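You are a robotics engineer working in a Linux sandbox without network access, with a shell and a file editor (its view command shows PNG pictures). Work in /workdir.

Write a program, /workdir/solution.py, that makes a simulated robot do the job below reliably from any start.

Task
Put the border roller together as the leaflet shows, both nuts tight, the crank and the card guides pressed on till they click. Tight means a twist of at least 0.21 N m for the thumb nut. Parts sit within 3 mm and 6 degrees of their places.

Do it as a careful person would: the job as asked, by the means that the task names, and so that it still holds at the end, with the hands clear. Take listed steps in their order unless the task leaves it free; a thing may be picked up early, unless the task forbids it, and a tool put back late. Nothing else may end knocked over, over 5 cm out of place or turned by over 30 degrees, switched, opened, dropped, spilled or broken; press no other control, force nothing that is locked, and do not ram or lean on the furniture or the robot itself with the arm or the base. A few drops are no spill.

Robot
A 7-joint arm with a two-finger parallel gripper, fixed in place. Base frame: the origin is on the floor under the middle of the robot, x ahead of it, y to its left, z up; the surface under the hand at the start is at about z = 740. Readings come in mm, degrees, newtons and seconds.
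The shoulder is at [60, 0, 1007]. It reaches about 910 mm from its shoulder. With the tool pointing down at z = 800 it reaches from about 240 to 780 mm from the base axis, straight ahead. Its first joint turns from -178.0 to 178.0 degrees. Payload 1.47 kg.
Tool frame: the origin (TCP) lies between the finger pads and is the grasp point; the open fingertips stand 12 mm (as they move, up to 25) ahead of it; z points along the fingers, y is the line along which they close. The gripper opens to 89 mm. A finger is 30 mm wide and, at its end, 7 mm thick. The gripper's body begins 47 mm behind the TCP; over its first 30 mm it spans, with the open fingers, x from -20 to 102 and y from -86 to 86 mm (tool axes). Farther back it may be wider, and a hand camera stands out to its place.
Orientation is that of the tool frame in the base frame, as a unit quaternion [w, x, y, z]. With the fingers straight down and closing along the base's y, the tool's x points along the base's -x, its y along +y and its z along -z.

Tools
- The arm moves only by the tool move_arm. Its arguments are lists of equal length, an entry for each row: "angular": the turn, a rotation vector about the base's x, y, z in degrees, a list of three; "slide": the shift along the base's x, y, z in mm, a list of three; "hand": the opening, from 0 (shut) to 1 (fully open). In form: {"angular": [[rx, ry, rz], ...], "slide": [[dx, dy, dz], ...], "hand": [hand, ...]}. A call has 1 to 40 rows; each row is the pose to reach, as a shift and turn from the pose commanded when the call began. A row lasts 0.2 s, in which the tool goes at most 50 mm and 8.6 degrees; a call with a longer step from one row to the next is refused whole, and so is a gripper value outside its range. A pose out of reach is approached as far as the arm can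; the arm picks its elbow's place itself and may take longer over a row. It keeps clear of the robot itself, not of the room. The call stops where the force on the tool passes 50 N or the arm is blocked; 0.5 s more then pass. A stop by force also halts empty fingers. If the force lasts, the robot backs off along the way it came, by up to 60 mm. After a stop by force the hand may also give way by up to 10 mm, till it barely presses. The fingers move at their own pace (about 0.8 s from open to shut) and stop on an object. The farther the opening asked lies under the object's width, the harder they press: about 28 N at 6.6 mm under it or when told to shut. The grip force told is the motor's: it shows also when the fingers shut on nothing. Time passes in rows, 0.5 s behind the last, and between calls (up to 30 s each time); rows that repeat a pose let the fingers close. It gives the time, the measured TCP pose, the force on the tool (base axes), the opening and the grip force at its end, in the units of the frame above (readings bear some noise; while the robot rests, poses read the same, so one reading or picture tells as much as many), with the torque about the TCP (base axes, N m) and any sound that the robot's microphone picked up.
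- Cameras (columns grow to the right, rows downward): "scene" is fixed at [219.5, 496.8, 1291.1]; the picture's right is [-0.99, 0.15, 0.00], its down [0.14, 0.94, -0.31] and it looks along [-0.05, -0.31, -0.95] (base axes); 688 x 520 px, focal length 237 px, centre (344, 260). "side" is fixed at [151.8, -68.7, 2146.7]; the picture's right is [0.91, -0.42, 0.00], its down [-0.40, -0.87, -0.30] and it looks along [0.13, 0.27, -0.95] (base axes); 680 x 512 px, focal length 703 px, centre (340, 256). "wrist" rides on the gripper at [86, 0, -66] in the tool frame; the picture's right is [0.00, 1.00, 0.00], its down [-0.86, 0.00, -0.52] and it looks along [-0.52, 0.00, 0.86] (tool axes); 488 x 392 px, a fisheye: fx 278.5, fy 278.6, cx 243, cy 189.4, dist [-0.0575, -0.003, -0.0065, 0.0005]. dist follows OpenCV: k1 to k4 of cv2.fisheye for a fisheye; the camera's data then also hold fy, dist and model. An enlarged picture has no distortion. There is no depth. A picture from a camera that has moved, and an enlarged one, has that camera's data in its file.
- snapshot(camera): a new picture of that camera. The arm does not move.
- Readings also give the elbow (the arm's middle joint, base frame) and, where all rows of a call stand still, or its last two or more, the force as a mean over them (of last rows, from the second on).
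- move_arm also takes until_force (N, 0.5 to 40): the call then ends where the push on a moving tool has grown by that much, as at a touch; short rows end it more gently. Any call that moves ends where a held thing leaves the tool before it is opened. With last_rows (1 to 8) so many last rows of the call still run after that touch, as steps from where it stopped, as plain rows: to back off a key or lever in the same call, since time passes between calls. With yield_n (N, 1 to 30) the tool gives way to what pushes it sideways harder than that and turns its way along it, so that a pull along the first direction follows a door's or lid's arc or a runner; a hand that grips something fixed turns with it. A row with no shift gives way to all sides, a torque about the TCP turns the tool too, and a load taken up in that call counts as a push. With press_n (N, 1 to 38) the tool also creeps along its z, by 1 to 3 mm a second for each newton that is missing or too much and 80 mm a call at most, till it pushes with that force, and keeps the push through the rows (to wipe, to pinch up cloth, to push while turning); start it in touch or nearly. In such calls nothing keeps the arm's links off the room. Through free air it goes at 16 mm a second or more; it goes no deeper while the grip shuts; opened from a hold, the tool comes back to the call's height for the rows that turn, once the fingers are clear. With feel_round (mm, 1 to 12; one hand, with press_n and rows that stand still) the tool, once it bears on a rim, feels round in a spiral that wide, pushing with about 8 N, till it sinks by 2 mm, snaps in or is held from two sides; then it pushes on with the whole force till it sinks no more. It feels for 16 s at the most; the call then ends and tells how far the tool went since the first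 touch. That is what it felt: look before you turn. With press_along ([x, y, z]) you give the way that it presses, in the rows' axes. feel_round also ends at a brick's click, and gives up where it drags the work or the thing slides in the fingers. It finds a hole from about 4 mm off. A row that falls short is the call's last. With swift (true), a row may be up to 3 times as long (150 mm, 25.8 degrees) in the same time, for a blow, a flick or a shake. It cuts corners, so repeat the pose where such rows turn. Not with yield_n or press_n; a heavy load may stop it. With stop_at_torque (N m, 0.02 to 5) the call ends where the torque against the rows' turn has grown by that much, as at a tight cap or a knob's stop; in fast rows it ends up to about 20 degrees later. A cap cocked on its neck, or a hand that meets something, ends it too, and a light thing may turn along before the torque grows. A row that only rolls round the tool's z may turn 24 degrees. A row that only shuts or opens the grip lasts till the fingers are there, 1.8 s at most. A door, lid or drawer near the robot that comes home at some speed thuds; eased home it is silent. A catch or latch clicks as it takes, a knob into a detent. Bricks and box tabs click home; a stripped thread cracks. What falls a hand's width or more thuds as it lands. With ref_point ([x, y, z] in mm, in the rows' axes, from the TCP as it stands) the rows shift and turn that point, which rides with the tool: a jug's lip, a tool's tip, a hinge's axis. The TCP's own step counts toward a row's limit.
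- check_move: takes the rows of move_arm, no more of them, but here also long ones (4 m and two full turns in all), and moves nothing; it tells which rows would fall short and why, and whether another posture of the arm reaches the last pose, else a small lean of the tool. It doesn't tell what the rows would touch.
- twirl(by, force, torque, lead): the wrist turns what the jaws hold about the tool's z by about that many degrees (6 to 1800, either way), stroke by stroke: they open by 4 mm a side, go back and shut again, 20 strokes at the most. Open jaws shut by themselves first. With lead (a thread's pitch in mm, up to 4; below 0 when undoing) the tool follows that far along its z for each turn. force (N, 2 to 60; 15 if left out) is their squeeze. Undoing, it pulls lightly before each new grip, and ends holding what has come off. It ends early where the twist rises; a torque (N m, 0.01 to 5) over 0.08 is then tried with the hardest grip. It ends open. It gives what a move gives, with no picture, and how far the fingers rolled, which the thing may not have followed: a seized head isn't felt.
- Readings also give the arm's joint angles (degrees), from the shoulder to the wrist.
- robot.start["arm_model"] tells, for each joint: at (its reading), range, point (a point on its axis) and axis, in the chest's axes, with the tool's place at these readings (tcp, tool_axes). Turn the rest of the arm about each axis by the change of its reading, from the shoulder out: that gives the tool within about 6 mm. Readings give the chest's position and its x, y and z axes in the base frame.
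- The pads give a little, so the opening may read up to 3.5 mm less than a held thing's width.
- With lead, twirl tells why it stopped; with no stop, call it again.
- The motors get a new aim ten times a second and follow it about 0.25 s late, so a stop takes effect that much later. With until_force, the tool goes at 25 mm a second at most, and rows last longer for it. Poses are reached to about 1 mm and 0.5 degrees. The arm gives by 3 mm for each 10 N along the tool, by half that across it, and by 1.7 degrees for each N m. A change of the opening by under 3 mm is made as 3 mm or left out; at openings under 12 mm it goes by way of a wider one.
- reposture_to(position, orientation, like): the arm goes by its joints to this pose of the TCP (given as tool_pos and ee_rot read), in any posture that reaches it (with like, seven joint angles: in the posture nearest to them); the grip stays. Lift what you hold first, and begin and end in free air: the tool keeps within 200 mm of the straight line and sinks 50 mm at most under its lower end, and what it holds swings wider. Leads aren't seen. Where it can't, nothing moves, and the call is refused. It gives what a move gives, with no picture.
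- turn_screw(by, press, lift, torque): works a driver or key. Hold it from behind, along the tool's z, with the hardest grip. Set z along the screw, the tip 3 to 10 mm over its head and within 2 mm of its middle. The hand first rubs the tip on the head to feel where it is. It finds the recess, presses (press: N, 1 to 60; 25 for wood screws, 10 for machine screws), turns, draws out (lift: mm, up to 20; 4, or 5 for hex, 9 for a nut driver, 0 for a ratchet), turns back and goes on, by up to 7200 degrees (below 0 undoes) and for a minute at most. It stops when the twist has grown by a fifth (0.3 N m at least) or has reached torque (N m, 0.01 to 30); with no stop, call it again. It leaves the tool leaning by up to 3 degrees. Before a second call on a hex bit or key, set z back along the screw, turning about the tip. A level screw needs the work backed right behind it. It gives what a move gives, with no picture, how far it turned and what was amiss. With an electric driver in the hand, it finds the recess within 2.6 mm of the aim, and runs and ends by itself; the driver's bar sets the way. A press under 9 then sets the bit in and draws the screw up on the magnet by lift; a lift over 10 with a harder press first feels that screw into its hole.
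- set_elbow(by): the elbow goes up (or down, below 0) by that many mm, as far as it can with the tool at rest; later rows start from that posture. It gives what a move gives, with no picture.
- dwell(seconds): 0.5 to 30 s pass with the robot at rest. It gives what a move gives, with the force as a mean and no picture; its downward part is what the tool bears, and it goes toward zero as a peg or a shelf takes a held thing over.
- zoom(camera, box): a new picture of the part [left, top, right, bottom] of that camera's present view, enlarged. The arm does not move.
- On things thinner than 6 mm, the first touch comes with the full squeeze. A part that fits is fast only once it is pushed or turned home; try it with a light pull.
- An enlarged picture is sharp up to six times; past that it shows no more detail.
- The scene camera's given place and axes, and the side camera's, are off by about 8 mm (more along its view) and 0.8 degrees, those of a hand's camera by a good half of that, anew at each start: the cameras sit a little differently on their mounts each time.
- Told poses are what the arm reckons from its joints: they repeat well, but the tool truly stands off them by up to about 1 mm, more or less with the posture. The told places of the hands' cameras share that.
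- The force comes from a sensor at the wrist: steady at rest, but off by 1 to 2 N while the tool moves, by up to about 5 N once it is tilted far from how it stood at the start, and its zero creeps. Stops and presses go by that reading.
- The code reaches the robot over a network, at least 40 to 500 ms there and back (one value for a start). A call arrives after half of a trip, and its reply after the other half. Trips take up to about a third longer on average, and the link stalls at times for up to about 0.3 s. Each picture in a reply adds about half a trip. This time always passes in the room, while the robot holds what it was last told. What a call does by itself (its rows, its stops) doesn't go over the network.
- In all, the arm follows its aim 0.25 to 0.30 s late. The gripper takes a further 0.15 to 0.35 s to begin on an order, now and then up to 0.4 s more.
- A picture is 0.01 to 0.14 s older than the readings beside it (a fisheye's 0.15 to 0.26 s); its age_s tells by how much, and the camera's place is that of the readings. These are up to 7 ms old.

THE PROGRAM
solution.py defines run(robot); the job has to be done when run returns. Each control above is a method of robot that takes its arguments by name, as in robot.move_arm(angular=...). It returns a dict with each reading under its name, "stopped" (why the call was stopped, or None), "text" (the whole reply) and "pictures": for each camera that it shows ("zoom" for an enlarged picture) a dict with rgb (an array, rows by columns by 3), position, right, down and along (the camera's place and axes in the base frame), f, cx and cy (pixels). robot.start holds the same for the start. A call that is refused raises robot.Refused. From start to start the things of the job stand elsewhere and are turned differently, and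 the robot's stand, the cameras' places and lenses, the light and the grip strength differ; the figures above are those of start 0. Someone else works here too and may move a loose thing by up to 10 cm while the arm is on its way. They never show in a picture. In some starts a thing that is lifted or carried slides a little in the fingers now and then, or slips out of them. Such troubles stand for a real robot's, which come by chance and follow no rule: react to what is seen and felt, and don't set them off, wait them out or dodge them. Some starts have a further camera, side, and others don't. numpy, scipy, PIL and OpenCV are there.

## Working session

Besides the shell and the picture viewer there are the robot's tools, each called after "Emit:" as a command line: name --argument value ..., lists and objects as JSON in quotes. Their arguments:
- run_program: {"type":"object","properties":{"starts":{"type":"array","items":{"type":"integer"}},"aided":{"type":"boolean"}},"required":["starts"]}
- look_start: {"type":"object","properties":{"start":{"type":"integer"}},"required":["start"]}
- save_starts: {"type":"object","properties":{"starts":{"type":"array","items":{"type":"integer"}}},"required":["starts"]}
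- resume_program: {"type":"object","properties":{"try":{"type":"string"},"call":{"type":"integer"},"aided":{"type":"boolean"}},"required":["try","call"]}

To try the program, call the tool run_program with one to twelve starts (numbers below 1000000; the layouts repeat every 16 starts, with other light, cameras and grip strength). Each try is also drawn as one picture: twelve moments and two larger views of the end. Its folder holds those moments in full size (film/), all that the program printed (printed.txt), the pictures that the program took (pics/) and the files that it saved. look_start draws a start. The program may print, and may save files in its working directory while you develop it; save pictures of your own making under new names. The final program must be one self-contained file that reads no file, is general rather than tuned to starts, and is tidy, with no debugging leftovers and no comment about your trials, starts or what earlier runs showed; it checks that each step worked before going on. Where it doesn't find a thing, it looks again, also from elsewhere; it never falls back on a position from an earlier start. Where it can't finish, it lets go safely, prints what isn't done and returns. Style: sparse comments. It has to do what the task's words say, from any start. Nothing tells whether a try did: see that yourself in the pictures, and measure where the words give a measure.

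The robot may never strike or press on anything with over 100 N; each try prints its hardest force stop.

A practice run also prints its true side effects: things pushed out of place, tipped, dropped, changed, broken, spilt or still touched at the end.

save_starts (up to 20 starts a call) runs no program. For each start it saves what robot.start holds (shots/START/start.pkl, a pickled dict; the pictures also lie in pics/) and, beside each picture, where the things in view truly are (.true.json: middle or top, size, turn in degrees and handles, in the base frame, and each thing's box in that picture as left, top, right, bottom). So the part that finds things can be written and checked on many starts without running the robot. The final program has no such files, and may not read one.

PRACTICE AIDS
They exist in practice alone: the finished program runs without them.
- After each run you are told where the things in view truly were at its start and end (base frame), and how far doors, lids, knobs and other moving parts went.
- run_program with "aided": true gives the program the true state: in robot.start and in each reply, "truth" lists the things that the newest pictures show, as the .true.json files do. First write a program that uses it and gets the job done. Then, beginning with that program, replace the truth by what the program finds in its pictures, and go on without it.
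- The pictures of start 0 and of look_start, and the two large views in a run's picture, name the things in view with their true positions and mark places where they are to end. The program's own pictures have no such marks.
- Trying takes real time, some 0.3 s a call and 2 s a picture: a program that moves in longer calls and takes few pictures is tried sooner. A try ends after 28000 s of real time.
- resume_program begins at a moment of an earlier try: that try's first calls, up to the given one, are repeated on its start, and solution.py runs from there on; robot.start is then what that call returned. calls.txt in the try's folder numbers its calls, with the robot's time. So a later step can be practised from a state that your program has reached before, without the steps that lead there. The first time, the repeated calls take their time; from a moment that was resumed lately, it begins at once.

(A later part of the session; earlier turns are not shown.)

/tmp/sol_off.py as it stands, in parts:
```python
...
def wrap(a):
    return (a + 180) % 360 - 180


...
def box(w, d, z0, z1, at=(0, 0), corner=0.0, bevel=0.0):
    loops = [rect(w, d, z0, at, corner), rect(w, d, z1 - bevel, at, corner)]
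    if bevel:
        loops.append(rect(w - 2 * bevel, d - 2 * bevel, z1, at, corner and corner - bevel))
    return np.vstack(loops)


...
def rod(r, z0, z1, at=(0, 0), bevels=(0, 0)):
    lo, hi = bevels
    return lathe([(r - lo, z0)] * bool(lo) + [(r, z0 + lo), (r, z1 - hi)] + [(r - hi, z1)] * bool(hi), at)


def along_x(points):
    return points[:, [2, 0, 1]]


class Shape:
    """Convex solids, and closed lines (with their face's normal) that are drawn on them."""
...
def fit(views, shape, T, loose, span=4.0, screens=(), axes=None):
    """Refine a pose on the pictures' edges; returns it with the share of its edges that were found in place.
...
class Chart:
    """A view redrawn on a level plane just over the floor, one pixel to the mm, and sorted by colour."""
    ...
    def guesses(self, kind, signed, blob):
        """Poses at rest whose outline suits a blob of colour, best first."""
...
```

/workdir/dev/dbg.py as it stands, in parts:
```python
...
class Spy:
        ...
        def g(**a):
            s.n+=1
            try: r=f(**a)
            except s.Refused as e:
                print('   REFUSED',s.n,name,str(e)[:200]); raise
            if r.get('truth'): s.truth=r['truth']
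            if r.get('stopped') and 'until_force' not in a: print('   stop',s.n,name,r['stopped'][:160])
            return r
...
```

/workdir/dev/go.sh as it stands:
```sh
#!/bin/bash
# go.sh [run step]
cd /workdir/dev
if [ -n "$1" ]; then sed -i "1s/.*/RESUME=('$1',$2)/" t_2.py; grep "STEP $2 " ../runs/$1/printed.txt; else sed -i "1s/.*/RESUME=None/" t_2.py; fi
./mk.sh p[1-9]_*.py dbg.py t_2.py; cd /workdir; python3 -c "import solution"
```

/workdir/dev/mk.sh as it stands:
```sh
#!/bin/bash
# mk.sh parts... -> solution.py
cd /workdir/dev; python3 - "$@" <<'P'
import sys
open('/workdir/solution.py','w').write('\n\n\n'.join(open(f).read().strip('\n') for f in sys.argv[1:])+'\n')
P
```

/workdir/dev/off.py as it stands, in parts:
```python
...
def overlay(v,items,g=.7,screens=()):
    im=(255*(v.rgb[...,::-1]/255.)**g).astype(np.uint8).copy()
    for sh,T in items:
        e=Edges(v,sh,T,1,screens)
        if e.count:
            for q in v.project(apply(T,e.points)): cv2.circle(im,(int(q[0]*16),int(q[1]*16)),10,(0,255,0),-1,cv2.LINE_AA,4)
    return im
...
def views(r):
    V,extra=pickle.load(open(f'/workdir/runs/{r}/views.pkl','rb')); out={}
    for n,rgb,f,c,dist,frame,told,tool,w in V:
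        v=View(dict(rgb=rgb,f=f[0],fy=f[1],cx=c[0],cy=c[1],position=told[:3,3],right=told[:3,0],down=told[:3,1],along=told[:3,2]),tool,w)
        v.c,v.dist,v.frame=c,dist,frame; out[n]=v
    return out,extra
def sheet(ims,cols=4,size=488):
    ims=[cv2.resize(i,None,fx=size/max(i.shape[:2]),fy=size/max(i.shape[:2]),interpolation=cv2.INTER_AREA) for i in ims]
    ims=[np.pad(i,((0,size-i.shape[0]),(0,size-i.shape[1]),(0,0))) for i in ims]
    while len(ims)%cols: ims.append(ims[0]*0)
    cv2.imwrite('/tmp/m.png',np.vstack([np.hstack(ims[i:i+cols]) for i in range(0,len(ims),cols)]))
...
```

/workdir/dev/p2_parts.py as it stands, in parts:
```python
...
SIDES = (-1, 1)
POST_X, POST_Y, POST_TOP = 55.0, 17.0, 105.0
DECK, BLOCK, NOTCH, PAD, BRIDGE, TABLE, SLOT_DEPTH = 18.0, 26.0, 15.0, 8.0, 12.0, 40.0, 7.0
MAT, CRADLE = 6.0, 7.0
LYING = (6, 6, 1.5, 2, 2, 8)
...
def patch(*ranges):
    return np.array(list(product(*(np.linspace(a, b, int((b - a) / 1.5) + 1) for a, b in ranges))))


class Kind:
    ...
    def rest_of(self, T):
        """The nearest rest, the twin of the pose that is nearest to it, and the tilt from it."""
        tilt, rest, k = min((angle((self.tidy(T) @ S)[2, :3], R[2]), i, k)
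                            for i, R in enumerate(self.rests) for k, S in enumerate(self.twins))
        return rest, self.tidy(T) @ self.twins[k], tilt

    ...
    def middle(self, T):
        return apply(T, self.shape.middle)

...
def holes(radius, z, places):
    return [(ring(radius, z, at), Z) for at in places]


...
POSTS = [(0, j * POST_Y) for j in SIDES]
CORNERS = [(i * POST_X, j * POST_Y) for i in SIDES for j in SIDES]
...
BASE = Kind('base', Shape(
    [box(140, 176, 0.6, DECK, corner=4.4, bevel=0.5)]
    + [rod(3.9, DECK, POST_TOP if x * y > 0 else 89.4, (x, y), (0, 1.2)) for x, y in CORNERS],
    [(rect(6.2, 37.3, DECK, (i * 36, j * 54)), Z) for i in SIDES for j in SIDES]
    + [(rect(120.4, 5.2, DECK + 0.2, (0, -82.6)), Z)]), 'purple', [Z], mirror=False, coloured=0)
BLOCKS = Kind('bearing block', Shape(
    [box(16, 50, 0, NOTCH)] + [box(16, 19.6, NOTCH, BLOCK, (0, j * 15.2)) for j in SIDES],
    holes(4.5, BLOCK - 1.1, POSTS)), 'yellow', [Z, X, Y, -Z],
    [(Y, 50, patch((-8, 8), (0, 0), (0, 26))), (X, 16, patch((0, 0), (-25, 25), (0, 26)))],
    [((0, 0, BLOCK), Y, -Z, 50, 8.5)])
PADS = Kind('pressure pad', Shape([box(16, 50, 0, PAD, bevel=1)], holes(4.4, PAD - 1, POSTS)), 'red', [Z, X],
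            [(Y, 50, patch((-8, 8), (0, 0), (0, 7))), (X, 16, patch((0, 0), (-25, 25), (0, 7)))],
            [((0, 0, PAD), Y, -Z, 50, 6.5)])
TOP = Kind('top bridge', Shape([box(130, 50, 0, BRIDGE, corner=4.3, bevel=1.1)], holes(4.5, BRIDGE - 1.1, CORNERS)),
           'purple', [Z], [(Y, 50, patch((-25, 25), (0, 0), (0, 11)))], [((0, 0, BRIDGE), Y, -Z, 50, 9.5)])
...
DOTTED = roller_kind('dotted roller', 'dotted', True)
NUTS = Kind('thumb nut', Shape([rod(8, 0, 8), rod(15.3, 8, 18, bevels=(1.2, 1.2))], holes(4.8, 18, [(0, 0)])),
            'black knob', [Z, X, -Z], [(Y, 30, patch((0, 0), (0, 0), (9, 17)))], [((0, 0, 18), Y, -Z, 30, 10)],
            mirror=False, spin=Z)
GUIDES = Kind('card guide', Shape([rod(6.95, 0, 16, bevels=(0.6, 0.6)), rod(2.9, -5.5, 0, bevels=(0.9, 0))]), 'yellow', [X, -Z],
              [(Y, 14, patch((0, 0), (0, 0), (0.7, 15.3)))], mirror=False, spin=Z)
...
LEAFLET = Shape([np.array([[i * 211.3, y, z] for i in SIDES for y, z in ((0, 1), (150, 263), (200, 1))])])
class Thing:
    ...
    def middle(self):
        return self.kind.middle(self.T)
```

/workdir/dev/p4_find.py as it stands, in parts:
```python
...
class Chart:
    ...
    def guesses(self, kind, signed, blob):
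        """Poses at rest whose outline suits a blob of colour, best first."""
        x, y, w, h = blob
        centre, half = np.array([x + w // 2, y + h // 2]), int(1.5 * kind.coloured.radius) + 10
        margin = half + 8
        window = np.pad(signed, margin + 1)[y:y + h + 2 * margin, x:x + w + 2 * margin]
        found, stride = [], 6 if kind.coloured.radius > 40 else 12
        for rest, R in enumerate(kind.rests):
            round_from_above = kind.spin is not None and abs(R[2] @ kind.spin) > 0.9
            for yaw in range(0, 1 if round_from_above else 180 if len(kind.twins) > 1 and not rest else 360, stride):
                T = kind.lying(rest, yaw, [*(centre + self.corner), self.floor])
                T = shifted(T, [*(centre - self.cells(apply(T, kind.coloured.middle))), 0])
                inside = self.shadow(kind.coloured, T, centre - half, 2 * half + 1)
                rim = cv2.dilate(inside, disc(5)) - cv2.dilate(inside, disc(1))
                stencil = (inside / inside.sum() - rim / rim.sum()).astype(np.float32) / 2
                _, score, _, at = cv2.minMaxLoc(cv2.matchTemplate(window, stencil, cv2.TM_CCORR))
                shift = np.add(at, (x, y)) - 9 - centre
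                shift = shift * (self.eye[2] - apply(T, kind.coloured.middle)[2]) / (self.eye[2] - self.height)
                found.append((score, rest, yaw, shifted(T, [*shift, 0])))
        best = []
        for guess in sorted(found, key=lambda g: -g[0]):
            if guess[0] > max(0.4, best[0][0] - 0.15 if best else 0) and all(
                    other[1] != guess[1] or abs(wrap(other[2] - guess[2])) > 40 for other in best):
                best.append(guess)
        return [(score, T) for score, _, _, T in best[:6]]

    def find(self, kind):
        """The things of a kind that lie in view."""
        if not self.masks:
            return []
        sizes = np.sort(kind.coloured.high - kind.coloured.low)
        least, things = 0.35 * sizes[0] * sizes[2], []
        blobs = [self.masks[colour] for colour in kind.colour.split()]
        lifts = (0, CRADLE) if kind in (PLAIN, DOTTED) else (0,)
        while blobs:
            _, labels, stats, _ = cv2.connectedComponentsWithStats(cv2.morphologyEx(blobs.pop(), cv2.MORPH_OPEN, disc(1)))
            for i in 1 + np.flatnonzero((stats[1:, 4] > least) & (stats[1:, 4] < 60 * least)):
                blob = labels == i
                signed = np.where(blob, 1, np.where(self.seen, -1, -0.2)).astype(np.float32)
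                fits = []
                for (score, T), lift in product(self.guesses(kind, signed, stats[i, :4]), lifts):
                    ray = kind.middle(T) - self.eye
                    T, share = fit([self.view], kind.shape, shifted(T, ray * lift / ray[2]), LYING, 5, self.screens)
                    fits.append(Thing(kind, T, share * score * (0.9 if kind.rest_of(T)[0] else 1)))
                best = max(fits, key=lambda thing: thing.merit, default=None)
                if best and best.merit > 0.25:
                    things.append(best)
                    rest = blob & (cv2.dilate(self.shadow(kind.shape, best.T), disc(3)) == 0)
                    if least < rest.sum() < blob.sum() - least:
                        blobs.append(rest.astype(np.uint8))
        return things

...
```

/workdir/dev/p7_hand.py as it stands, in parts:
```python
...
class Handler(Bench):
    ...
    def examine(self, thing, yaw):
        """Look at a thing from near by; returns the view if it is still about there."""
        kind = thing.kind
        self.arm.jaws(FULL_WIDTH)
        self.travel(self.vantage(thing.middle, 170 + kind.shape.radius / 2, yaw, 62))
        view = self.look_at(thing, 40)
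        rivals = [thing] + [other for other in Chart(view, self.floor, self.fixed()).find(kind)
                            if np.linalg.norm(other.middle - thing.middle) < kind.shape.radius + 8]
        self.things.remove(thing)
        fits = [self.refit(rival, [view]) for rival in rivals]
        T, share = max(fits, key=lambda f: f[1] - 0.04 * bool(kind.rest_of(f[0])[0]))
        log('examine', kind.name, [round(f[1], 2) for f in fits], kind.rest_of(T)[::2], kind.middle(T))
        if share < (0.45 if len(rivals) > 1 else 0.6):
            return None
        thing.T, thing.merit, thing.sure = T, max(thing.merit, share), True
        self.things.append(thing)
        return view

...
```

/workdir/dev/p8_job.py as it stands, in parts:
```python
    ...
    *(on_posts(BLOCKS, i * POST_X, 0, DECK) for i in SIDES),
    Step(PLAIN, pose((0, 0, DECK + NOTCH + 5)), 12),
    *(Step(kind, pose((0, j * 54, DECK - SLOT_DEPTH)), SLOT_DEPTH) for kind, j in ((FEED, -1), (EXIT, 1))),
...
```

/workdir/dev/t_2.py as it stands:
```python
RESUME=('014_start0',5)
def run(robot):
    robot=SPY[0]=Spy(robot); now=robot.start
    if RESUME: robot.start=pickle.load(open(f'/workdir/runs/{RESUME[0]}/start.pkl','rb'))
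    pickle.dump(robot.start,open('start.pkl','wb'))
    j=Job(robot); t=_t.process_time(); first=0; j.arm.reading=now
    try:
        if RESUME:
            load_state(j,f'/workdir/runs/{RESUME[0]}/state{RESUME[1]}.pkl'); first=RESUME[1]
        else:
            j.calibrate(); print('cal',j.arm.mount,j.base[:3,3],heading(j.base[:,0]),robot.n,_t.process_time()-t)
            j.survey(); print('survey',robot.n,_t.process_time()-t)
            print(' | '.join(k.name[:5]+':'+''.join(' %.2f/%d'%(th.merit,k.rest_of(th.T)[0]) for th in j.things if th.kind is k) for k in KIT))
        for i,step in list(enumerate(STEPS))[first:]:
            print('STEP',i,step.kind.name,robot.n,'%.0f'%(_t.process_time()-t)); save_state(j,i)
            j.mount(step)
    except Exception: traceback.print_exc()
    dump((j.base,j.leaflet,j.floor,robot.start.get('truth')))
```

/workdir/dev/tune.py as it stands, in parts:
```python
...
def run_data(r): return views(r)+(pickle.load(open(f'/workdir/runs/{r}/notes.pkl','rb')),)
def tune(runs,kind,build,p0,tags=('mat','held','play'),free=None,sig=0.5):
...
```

```bash
cd /workdir/runs/016_start0; sed 's/the force on the tool changed by as much as was asked.*got//; s/ {}$//' printed.txt | cut -c1-170 | head -n 105
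```

```text
STEP 5 card guide 167 1
   172 examine card guide [1.0, 1.0] (0, 1.7075472925031877e-06) [486.53 330.75 752.77]
   175 take False lean 0 1.0 [ 0.01 -0.07 -0.34 -0.09 -0.   -0.  ] [486.24 330.56 752.78]
   177 gripped 13.6 [-0.28  0.31 -0.35  0.07  0.15 -0.17]
   181 held [ 0.03 -0.15 -0.05 -0.   -0.03  0.  ] 0.97 [ 0.16 -0.2  -0.22 -0.   -1.07 -0.03]
   183 laid -0.36
   189 examine card guide [0.91, 0.91] (0, 2.325651830698318e-05) [167.29 485.53 752.77]
   195 take True lean 65 0.99 [-0.    0.83  0.71 -0.29 -0.    0.  ] [167.09 486.63 752.78]
   199 gripped 13.6 [-0.27 -0.21 -0.36  0.    0.07  0.06]
   205 held [ 0.05 -0.07  0.08  0.   -0.01 -0.02] 0.98 [-0.58 -0.03  0.59 -0.01  0.81  0.  ]
   206 base 0.81 [-0.04  0.37  0.02  0.    0.01  0.07]
   207 play 0.97 [ 0.25 -0.36  0.73  0.05  0.01 -0.22]
   208 hover [ 0.29 -0.19 -0.14  0.04  0.04 -0.38]
   209 seat False -0.18 [-1.5 -0.3  0.1] 
   210 guide -0.58 [-1.1  0.   0.2] stopped in row 2: 
   211 held [-0.13 -0.19  0.09 -0.   -0.02 -0.  ] 1.0 [-0.82 -0.16  0.78 -0.03 -1.6   0.03]
   220 press 0.6 [-1.1 -0.6  1.7] heard: snap | stopped in row 8:  {'heard': 'snap'}
   221 press 0.6 [-0.8 -0.7  2.3] stopped in row 5: 
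   222 press 0.2 [-7.3 -5.4 23.1] 
STEP 6 card guide 223 4
   228 examine card guide [0.99, 0.99] (0, 1.1891690845819462e-05) [152.87 356.34 752.77]
   232 take False lean 0 1.0 [ 0.01 -0.47  0.91 -0.69  0.   -0.  ] [153.82 356.04 752.78]
   236 gripped 13.6 [-0.3  -0.42  0.25 -0.26 -0.03  0.21]
   241 held [ 0.14 -0.31  0.01 -0.   -0.02 -0.05] 0.97 [ 0.26 -0.3  -0.12 -0.   -0.1  -0.06]
   243 laid -0.41
   250 examine card guide [0.94, 0.94] (0, 1.7434551215247057e-05) [169.38 484.52 752.77]
   256 take True lean 65 0.98 [-0.01  1.14  0.47 -0.02 -0.    0.  ] [169.53 485.75 752.78]
   259 gripped 13.9 [ 0.12  0.24  0.47  0.09 -0.04  0.21]
   265 held [ 0.08 -0.2   0.11  0.   -0.   -0.  ] 0.93 [-1.43 -0.21  1.46  0.   -0.28 -0.01]
   266 base 0.78 [ 0.17  0.12 -0.    0.01 -0.   -0.08]
   267 play 0.98 [ 0.05 -0.2   0.36  0.03 -0.03 -0.01]
   269 hover [-0.13 -0.06  0.06  0.08  0.22 -0.07]
   270 seat False 2.53 [-2.3 -0.8  7.1] 
   271 guide 2.63 [-1.1  0.1  1.5] stopped in row 2: 
   272 guide -1.57 [-2.5 -1.5  2.9] None 
   273 held [-0.    0.01 -0.    0.   -0.01 -0.01] 1.0 [ 0.07  0.01  0.03  0.   -1.73 -0.01]
   281 press 0.5 [-0.9 -0.2  2. ] heard: snap | stopped in row 9:  {'heard': 'snap'}
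   282 press 0.2 [-5.4 -3.9 19.5] 
   283 press 0.4 [-10.1  -7.6  37.7] 
STEP 7 bearing block 284 7
   289 examine bearing block [0.96, 0.96] (0, 8.775198341891739e-05) [ 86.76 449.38 758.83]
   292 take True lean 0 0.97 [ 0.18  0.05  0.   -0.    0.    0.15] [ 86.74 449.57 758.83]
   297 gripped 50.0 [ 0.43  0.88  0.08 -0.06  0.25 -0.15]
   302 held [-0.26 -0.19 -0.46 -0.   -0.1  -0.06] 0.88 [ 0.37 -0.23 -1.38  0.06 -0.23 -0.05]
   303 base 0.72 [ 0.38 -0.38  0.05 -0.01 -0.   -0.03]
   304 hover [ 0.33 -0.44 -0.   -0.06  0.15  0.  ]
   305 seat True 1.06 [-0.7 -0.4  1.4] stopped in row 15: 
STEP 8 bearing block 307 9
   352 examine bearing block [0.93, 0.93] (0, 6.678562148732293e-05) [ 26.39 493.71 758.83]
   355 take True lean 0 0.87 [ 0.22  0.19 -0.   -0.   -0.   -0.02] [ 26.22 493.95 758.83]
   358 gripped 50.0 [-0.48 -0.35  0.38 -0.08  0.08 -0.1 ]
   363 held [-0.39 -0.13 -0.61 -0.    0.15  0.01] 0.88 [ 0.1  -0.15 -1.36 -0.02  0.43  0.06]
   364 base 0.77 [ 0.17 -0.06  0.03 -0.   -0.    0.01]
   367 hover [ 0.03  0.14 -0.   -0.08  0.23 -0.22]
   368 seat True 58.21 [ 0.   0.2 -0.6] stopped in row 5: 
   stop 369 move_arm stopped in row 3: it sank and bears again, or is held from two sides; the commanded pose is now the measured one
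   369 felt 1.21 the tool went since the first touch: [-0.3, 0.1, -5.2] | stopped in row 3: it sank and bears again, or is held from two sides; the commanded pose is now 
STEP 9 dotted roller 371 21
   376 examine dotted roller [0.48, 0.6] (0, 2.3583323811175405e-05) [539.86 171.27 766.66]
   379 take True lean 0 0.6 [-0.25 -0.02 -0.16 24.72 -0.   -0.01] [539.67 171.43 766.5 ]
   383 gripped 25.5 [ 0.3  -0.26  0.35 -0.11  0.04 -0.05]
   388 held [-0.1  -0.28  0.    0.    0.18 -0.26] 0.85 [ 8.   -0.39 -0.42  0.    0.83 -0.19]
   389 base 0.82 [-0.25  0.09  0.   -0.01  0.    0.12]
   392 held [ 0.03  0.12 -0.02  0.   -0.1   0.04] 0.93 [ 0.02  0.12  0.06  0.   -0.23  0.04]
   393 base 0.81 [-0.09 -0.    0.03 -0.01 -0.    0.01]
   393 hover [-0.   -0.14 -0.   -0.   -0.1  -0.06]
   394 seat True 2.5 [ 0.  -0.2  0.1] stopped in row 5: 
   395 felt 1.1 the tool went since the first touch: [0.5, 2.1, -1.6] {'the tool went since the first touch': [0.5, 2.1, -1.6]}
STEP 10 pressure pad 397 23
   402 examine pressure pad [1.0, 1.0] (0, 1.0966921055636708e-05) [178.75 303.63 749.83]
   405 take True lean 0 1.0 [-0.16 -0.01  0.    0.   -0.   -0.13] [178.61 303.54 749.83]
   409 gripped 50.0 [ 0.32  0.23  0.38  0.03 -0.11 -0.09]
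   415 held [-1.11 -0.1  -0.24  0.02 -0.02 -0.27] 0.91 [-1.23 -0.09 -0.11  0.12 -0.52 -0.24]
   416 base 0.92 [ 0.12  0.77 -0.    0.01 -0.   -0.04]
   419 hover [ 0.21  0.6   0.   -0.   -0.03 -0.06]
   420 seat True 32.04 [0.1 0.1 0.5] stopped in row 4: 
   stop 421 move_arm stopped in row 3: it sank and bears again, or is held from two sides; the commanded pose is now the measured one
   421 felt 0.64 the tool went since the first touch: [-0.1, -1.3, -0.1] | stopped in row 3: it sank and bears again, or is held from two sides; the commanded pose is now
STEP 11 pressure pad 423 24
   427 examine pressure pad [1.0, 1.0] (0, 1.1518036199983983e-05) [562.95 -12.55 749.83]
   432 take True lean 0 0.83 [-0.67  0.83  1.59  0.04 -4.44  0.01] [562.98 -13.83 751.41]
   438 gripped 50.0 [ 0.27  0.42  0.28 -0.19  0.02 -0.19]
   444 held [-0.14 -0.65  0.29  0.02  0.06 -0.3 ] 0.96 [-0.96 -0.45  1.19  0.1  -1.9  -0.27]
   445 base 0.83 [ 0.59 -0.35  0.02  0.   -0.   -0.02]
   446 hover [-0.17  0.55 -0.01  0.08 -0.15 -0.01]
   447 seat True 32.1 [ 0.1 -0.3  0.5] stopped in row 5: 
   448 felt -0.2 the tool went since the first touch: [-0.8, -0.4, -2.3] {'the tool went since the first touch': [-0.8, -0.4, -2.3]}
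STEP 12 top bridge 450 26
   454 examine top bridge [0.74] (0, 2.206637408534863e-05) [242.3  647.36 751.82]
   457 take True lean 0 0.78 [ 0.23 -0.15  0.    0.    0.   -0.03] [242.55 647.46 751.83]
   462 gripped 50.0 [ 0.56  0.15  0.08 -0.41  0.05 -0.3 ]
   467 held [-0.56 -0.23 -0.85  0.01  0.05  0.1 ] 0.97 [-0.53 -0.23 -0.93  0.1   0.09  0.1 ]
   468 base 0.85 [-0.51 -0.46 -0.01  0.    0.    0.09]
   470 hover [ 0.12 -0.53  0.   -0.24  0.05  0.08]
   471 seat True 1.85 [0.2 0.4 0.3] stopped in row 8: 
   472 felt 0.45 the tool went since the first touch: [-0.4, -0.4, -1.4] {'the tool went since the first touch': [-0.4, -0.4, -1.4]}
STEP 13 thumb nut 474 28
   478 examine thumb nut [0.99, 0.99, 0.99] (0, 1.6131578029909146e-05) [479.77  31.65 754.82]
   482 take True lean 0 0.96 [ 0.2  -0.01  0.    0.    0.   -0.31] [479.97  31.64 754.83]
   486 gripped 29.2 [ 0.26  0.23 -0.09  0.26 -0.02  0.03]
   492 held [-0.93 -0.25 -0.38  0.01 -0.05 -0.01] 0.97 [-0.93 -0.26 -0.42  0.06 -0.27 -0.01]
   493 base 0.88 [ 0.24  1.01  0.02 -0.    0.   -0.08]
   494 hover [ 0.27  0.17  0.    0.25 -0.18 -0.  ]
   495 seat True 8.58 [-0.4  1.4  1. ] stopped in row 4: 
   496 twirl -3.8 fingers rolled: 1010.0 | strokes: 7 {'fingers rolled': 1010.0, 'strokes': 7}
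```

```bash
cd /workdir/dev; cat > /tmp/t.py <<'E'
import sys; sys.path.insert(0,'/workdir/dev')
from tune import *
R=['014_start0','016_start0']
def block(w,l,h,nh,nw,hr,hz): return [box(w,l,0,nh)]+[box(w,(l-nw)/2,nh,h,(0,j*(l+nw)/4)) for j in SIDES],holes(hr,h-hz,POSTS)
def pad(w,l,h,b,hr,hz): return [box(w,l,0,h,bevel=b)],holes(hr,h-hz,POSTS)
def top(w,l,h,c,b,hr,hz): return [box(w,l,0,h,corner=c,bevel=b)],holes(hr,h-hz,CORNERS)
def nut(cr,ch,r,h,b,hr,hz): return [rod(cr,0,ch),rod(r,ch,h,bevels=(b,b))],holes(hr,h-hz,[(0,0)])
def dotted(r,l,b,sr,sl,er,el): return [along_x(s) for s in (rod(r,-l,l,bevels=(b,b)),rod(sr,-sl,sl,bevels=(.5,.5)),rod(er,64,el,bevels=(0,1.2)))],[]
ims=[]
for k,b,p in ((GUIDES,guide,dict(r=7,h=16,b=.6,pr=2.9,pl=5.5,pb=.9,pt=.9)),(BLOCKS,block,dict(w=16,l=50,h=26.5,nh=15.5,nw=10.8,hr=4.5,hz=1)),(PADS,pad,dict(w=16,l=50,h=8,b=1,hr=4.5,hz=1)),(TOP,top,dict(w=130,l=50,h=12,c=4.3,b=1.1,hr=4.5,hz=1)),(NUTS,nut,dict(cr=8,ch=8,r=15.3,h=18,b=1.2,hr=4.8,hz=.01)),(DOTTED,dotted,dict(r=13,l=46,b=.8,sr=5,sl=64,er=3.9,el=81))):
    sh,obs=tune(R,k,b,p,tags=('held',) if k is DOTTED else ('mat','held'))
    if k is not GUIDES: ims+=[overlay(o[0][-1],[(sh,o[1])]) for o in obs if o[3]=='held'][-1:]
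V,ex,N=run_data(R[1])
ims+=[overlay(V[n],[(k.shape,T) for a,ns,T,tag in N if n in ns]) for n,k in ((376,DOTTED),(379,DOTTED),(478,NUTS))]
sheet(ims,4,440)
E
python3 /tmp/t.py
```

```text
card guide 14 {'r': 6.92, 'h': 15.84, 'b': 0.47, 'pr': 2.91, 'pl': 5.7, 'pb': 0.87, 'pt': 1.23} res 0.064
bearing block 8 {'w': 16.26, 'l': 50.31, 'h': 25.01, 'nh': 15.02, 'nw': 10.88, 'hr': 4.55, 'hz': 0.07} res 0.044
pressure pad 4 {'w': 15.92, 'l': 50.01, 'h': 7.79, 'b': 1.03, 'hr': 4.44, 'hz': 1.2} res 0.045
top bridge 2 {'w': 129.66, 'l': 49.96, 'h': 12.26, 'c': 3.95, 'b': 1.09, 'hr': 4.46, 'hz': 1.11} res 0.034
thumb nut 2 {'cr': 8.7, 'ch': 8.39, 'r': 15.25, 'h': 18.29, 'b': 1.45, 'hr': 4.73, 'hz': -0.15} res 0.070
dotted roller 2 {'r': 12.79, 'l': 46.09, 'b': 0.78, 'sr': 4.92, 'sl': 63.93, 'er': 3.9, 'el': 80.59} res 0.083
```

View /tmp/m.png

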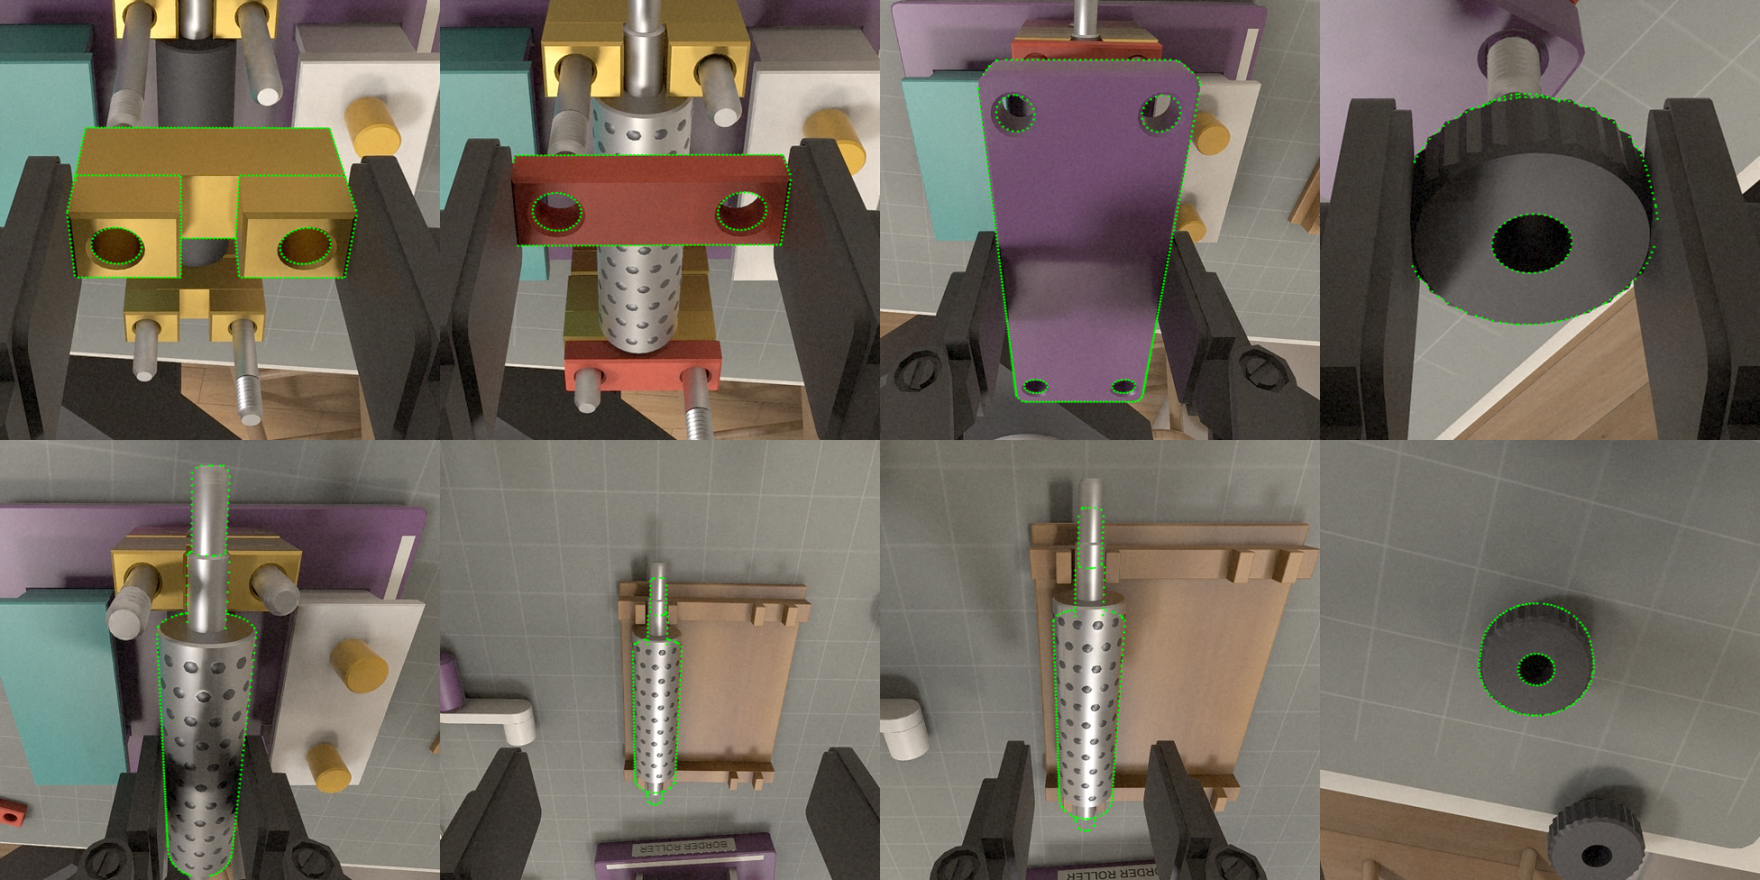

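```bash
cd /workdir/dev; python3 - <<'E'
s=open('p2_parts.py').read()
s=s.replace("18.0, 26.0, 15.0, 8.0","18.0, 26.5, 15.0, 8.0")
s=s.replace("""    [box(16, 50, 0, NOTCH)] + [box(16, 19.6, NOTCH, BLOCK, (0, j * 15.2)) for j in SIDES],
    holes(4.5, BLOCK - 1.1, POSTS)), 'yellow'""","""    [box(16.2, 50.2, 0, NOTCH)] + [box(16.2, 19.7, NOTCH, 25, (0, j * 15.25)) for j in SIDES],
    holes(4.5, 25, POSTS)), 'yellow'""")
s=s.replace("[rod(6.95, 0, 16, bevels=(0.6, 0.6)), rod(2.9, -5.5, 0, bevels=(0.9, 0))]","[rod(6.92, 0, 15.9, bevels=(0.5, 0.5)), rod(2.9, -5.7, 0, bevels=(1, 0))]")
s=s.replace("Shape([rod(8, 0, 8), rod(15.3, 8, 18, bevels=(1.2, 1.2))], holes(4.8, 18, [(0, 0)]))","Shape([rod(8.5, 0, 8.3), rod(15.25, 8.3, 18.3, bevels=(1.4, 1.4))], holes(4.75, 18.3, [(0, 0)]))")
open('p2_parts.py','w').write(s)
s=open('p8_job.py').read()
s=s.replace("NOTCH + 5)","NOTCH + 5.7)")
open('p8_job.py','w').write(s)
E
cat > /tmp/f.py <<'E'
import sys; sys.path.insert(0,'/workdir/dev')
from off import *
V,ex=views('010_start0')
c=Chart(V[45],ex[2],[(BASE.shape,ex[0]),(LEAFLET,ex[1])])
_, labels, stats, _ = cv2.connectedComponentsWithStats(c.masks['knob'])
for i in range(1,len(stats)):
    blob=labels==i
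    signed = np.where(blob, 1, np.where(c.seen, -1, -0.2)).astype(np.float32)
    print(stats[i])
    for sc,T in c.guesses(NUTS,signed,stats[i,:4]):
        T2,sh=fit([c.view],NUTS.shape,T,LYING,5,c.screens); print('  ',round(sc,2),round(sh,2),NUTS.rest_of(T)[0],NUTS.middle(T),NUTS.middle(T2))
E
python3 /tmp/f.py
```

```text
[162 118  33  33 797]
   0.93 0.34 1 [463.74 -36.06 761.17] [463.91 -35.74 761.14]
   0.92 0.41 1 [460.78 -39.02 761.17] [461.52 -38.2  761.08]
   0.92 0.48 2 [458.72 -41.32 755.07] [460.3  -39.19 755.07]
   0.88 0.73 0 [461.72 -38.31 755.07] [463.36 -36.38 754.92]
   0.8 0.34 1 [460.78 -36.06 761.17] [459.91 -35.5  761.2 ]
   0.79 0.29 1 [463.74 -38.03 761.17] [463.19 -37.69 761.21]
[180 188  33  33 797]
   0.95 0.42 2 [476.76  28.85 755.07] [476.71  29.93 755.13]
   0.91 0.81 0 [479.76  30.85 755.07] [479.43  30.86 755.25]
   0.85 0.46 1 [481.48  32.92 761.17] [480.65  31.66 761.24]
   0.82 0.38 1 [477.54  29.96 761.17] [476.26  29.44 761.25]
```

```bash
cd /workdir/dev; python3 - <<'E'
s=open('p4_find.py').read()
old=s[s.index("        best = []\n        for guess in sorted"):s.index("    def find(self, kind):")]
new='''        found.sort(key=lambda g: -g[0] - 0.12 * (g[1] == 0))
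        best = []
        for guess in found:
            if guess[0] > max(0.4, found[0][0] - 0.15) and all(
                    other[1] != guess[1] or abs(wrap(other[2] - guess[2])) > 40 for other in best):
                best.append(guess)
        return [(score, T) for score, _, _, T in best[:6]]

'''
s=s.replace(old,new)
open('p4_find.py','w').write(s)
s=open('p7_hand.py').read()
s=s.replace("""        if share < (0.45 if len(rivals) > 1 else 0.6):
""","""        rest, _, tilt = kind.rest_of(T)
        if share < (0.7 if rest or tilt > 5 or len(rivals) == 1 else 0.5):
""")
open('p7_hand.py','w').write(s)
s=open('t_2.py').read()
s=s.replace("first=RESUME[1]\n","first=RESUME[1]\n            if os.path.exists('/workdir/dev/patch.py'): exec(open('/workdir/dev/patch.py').read())\n")
open('t_2.py','w').write(s)
E
echo "j.things=[t for t in j.things if t.kind is not NUTS]+[Thing(NUTS,pose([463,-35,746]),.7)]" > patch.py
./go.sh 016_start0 14
```

```text
STEP 14 thumb nut 500 30
```

Emit:
resume_program --try "016_start0" --call 500

```text
start 0: the program ran to its end; ended at 1352 s after 57 calls; force stops 0; side effects: none; picture: runs/017_start0/film.png
truly, at the start (base frame, mm): roller base middle [359.0, 303.0, 798.0], turned 52.0 degrees; bearing block middle [354.0, 506.0, 759.0], turned -23.0 degrees; bearing block middle [87.0, 451.0, 759.0], turned 80.0 degrees; bearing block middle [59.0, 399.0, 759.0], turned -124.0 degrees; bearing block middle [27.0, 495.0, 759.0], turned -95.0 degrees; pressure pad middle [178.0, 303.0, 750.0], turned 30.0 degrees; pressure pad middle [563.0, -14.0, 750.0], turned -49.0 degrees; plain roller middle [497.0, 129.0, 766.0], turned 45.0 degrees; dotted roller middle [546.0, 166.0, 766.0], turned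 45.0 degrees; feed table middle [255.0, 418.0, 766.0], turned 140.0 degrees; exit table middle [112.0, 562.0, 766.0], turned 89.0 degrees; top bridge middle [243.0, 648.0, 752.0], turned 54.0 degrees; card guide middle [154.0, 358.0, 753.0], turned 138.0 degrees; card guide middle [486.0, 332.0, 753.0], turned -136.0 degrees; thumb nut middle [463.0, -35.0, 755.0], turned 153.0 degrees; thumb nut middle [480.0, 32.0, 755.0], turned 71.0 degrees
truly, at the end (base frame, mm): roller base middle [359.0, 304.0, 798.0], turned 52.0 degrees; bearing block middle [326.0, 261.0, 777.0], turned 52.0 degrees; bearing block middle [325.0, 261.0, 804.0], turned 52.0 degrees; bearing block middle [393.0, 347.0, 777.0], turned -129.0 degrees; bearing block middle [394.0, 347.0, 804.0], turned -129.0 degrees; pressure pad middle [394.0, 347.0, 821.0], turned -129.0 degrees; plain roller middle [360.0, 304.0, 785.0], turned -38.0 degrees; dotted roller middle [364.0, 310.0, 811.0], turned -39.0 degrees; feed table middle [402.0, 270.0, 777.0], turned 52.0 degrees; exit table middle [317.0, 337.0, 777.0], turned 52.0 degrees; top bridge middle [359.0, 304.0, 831.0], turned 51.0 degrees; card guide middle [416.0, 289.0, 803.0], turned 42.0 degrees; card guide middle [387.0, 251.0, 803.0], turned 44.0 degrees; thumb nut middle [380.0, 357.0, 846.0], turned -26.0 degrees; thumb nut middle [338.0, 250.0, 846.0], turned -93.0 degrees; roller crank middle [417.0, 376.0, 791.0], turned 168.0 degrees
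STEP 14 thumb nut 500 1
   505 examine thumb nut [0.99, 0.99, 0.99] (0, 1.0316186218701491e-05) [462.86 -35.74 754.97]
   508 take True lean 0 0.98 [-0.1   0.05 -0.    0.   -0.   -1.03] [462.75 -35.69 754.97]
   513 gripped 29.6 [ 0.06 -0.34  0.11  0.25 -0.06 -0.03]
   519 held [-0.1  -0.09 -0.16 -0.   -0.19  0.  ] 0.93 [-0.22 -0.09 -0.1  -0.   -0.87  0.01]
   520 base 0.85 [ 0.06 -0.75  0.01 -0.    0.   -0.16]
   521 hover [ 0.4   0.29  0.   -0.12 -0.06 -0.  ]
   522 seat True 5.76 [ 2.5  0.3 -1.1] stopped in row 5: the force on the tool changed by as much as was asked; the commanded pose now lies on the row's line, as far along as the tool got {}
   523 twirl -2.4 fingers rolled: 1020.0 | strokes: 7 {'fingers rolled': 1020.0, 'strokes': 7}
   524 twirl -3.6 fingers rolled: 900.0 | strokes: 6 {'fingers rolled': 900.0, 'strokes': 6}
   stop 525 twirl the twist at the wrist rose to the torque asked for
   525 twirl -0.7 fingers rolled: 298.0 | strokes: 4 | stopped: the twist at the wrist rose to the torque asked for {'fingers rolled': 298.0, 'strokes': 4}
STEP 15 crank 527 3
   531 examine crank [0.66, 0.93] (0, 0.00017491528047768441) [611.28 249.9  754.78]
   534 take True lean 0 0.79 [ 0.42 -0.26 -0.    0.    0.   -0.15] [611.39 249.33 754.78]
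   539 gripped 58.1 [ 0.17 -0.08 -0.07  0.22 -0.02 -0.19]
   544 held [ 0.25 -0.1  -0.47  0.   -0.31 -0.08] 0.96 [ 0.4  -0.11 -0.6   0.07 -0.52 -0.11]
   545 base 0.96 [-0.36 -0.53 -0.   -0.    0.    0.05]
   546 play 0.66 [-0.05 -0.23  0.    0.    0.    0.04]
   548 hover [-0.   -0.4   0.57 -0.08  0.28  0.11]
   549 seat False -0.31 [3.6 6.2 1.6] heard: snap {'heard': 'snap'}
   550 push -0.45 [0.9 1.7 0.8] stopped in row 3: the force on the tool changed by as much as was asked; the commanded pose now lies on the row's line, as far along as the tool got {}
   551 base 0.89 [-0.16  0.04  0.01 -0.   -0.    0.08]
   552 push -0.45 [0.2 0.6 1.3] stopped in row 3: the force on the tool changed by as much as was asked; the commanded pose now lies on the row's line, as far along as the tool got {}
   553 base 0.91 [-0.   -0.11  0.01 -0.   -0.   -0.01]
   554 push -0.59 [ 6.2  9.5 -1.3]  {}
   555 base 0.91 [-0.06  0.21  0.01 -0.   -0.   -0.02]
```

```bash
cd /workdir/runs/017_start0; python3 -c "
import cv2
im=cv2.imread('film.png'); cv2.imwrite('/tmp/m.png',im[600:])"; ls /workdir/runs | tail -n 4; rm -f /workdir/dev/patch.py
```

```text
014_start0
015_start0
016_start0
017_start0
```

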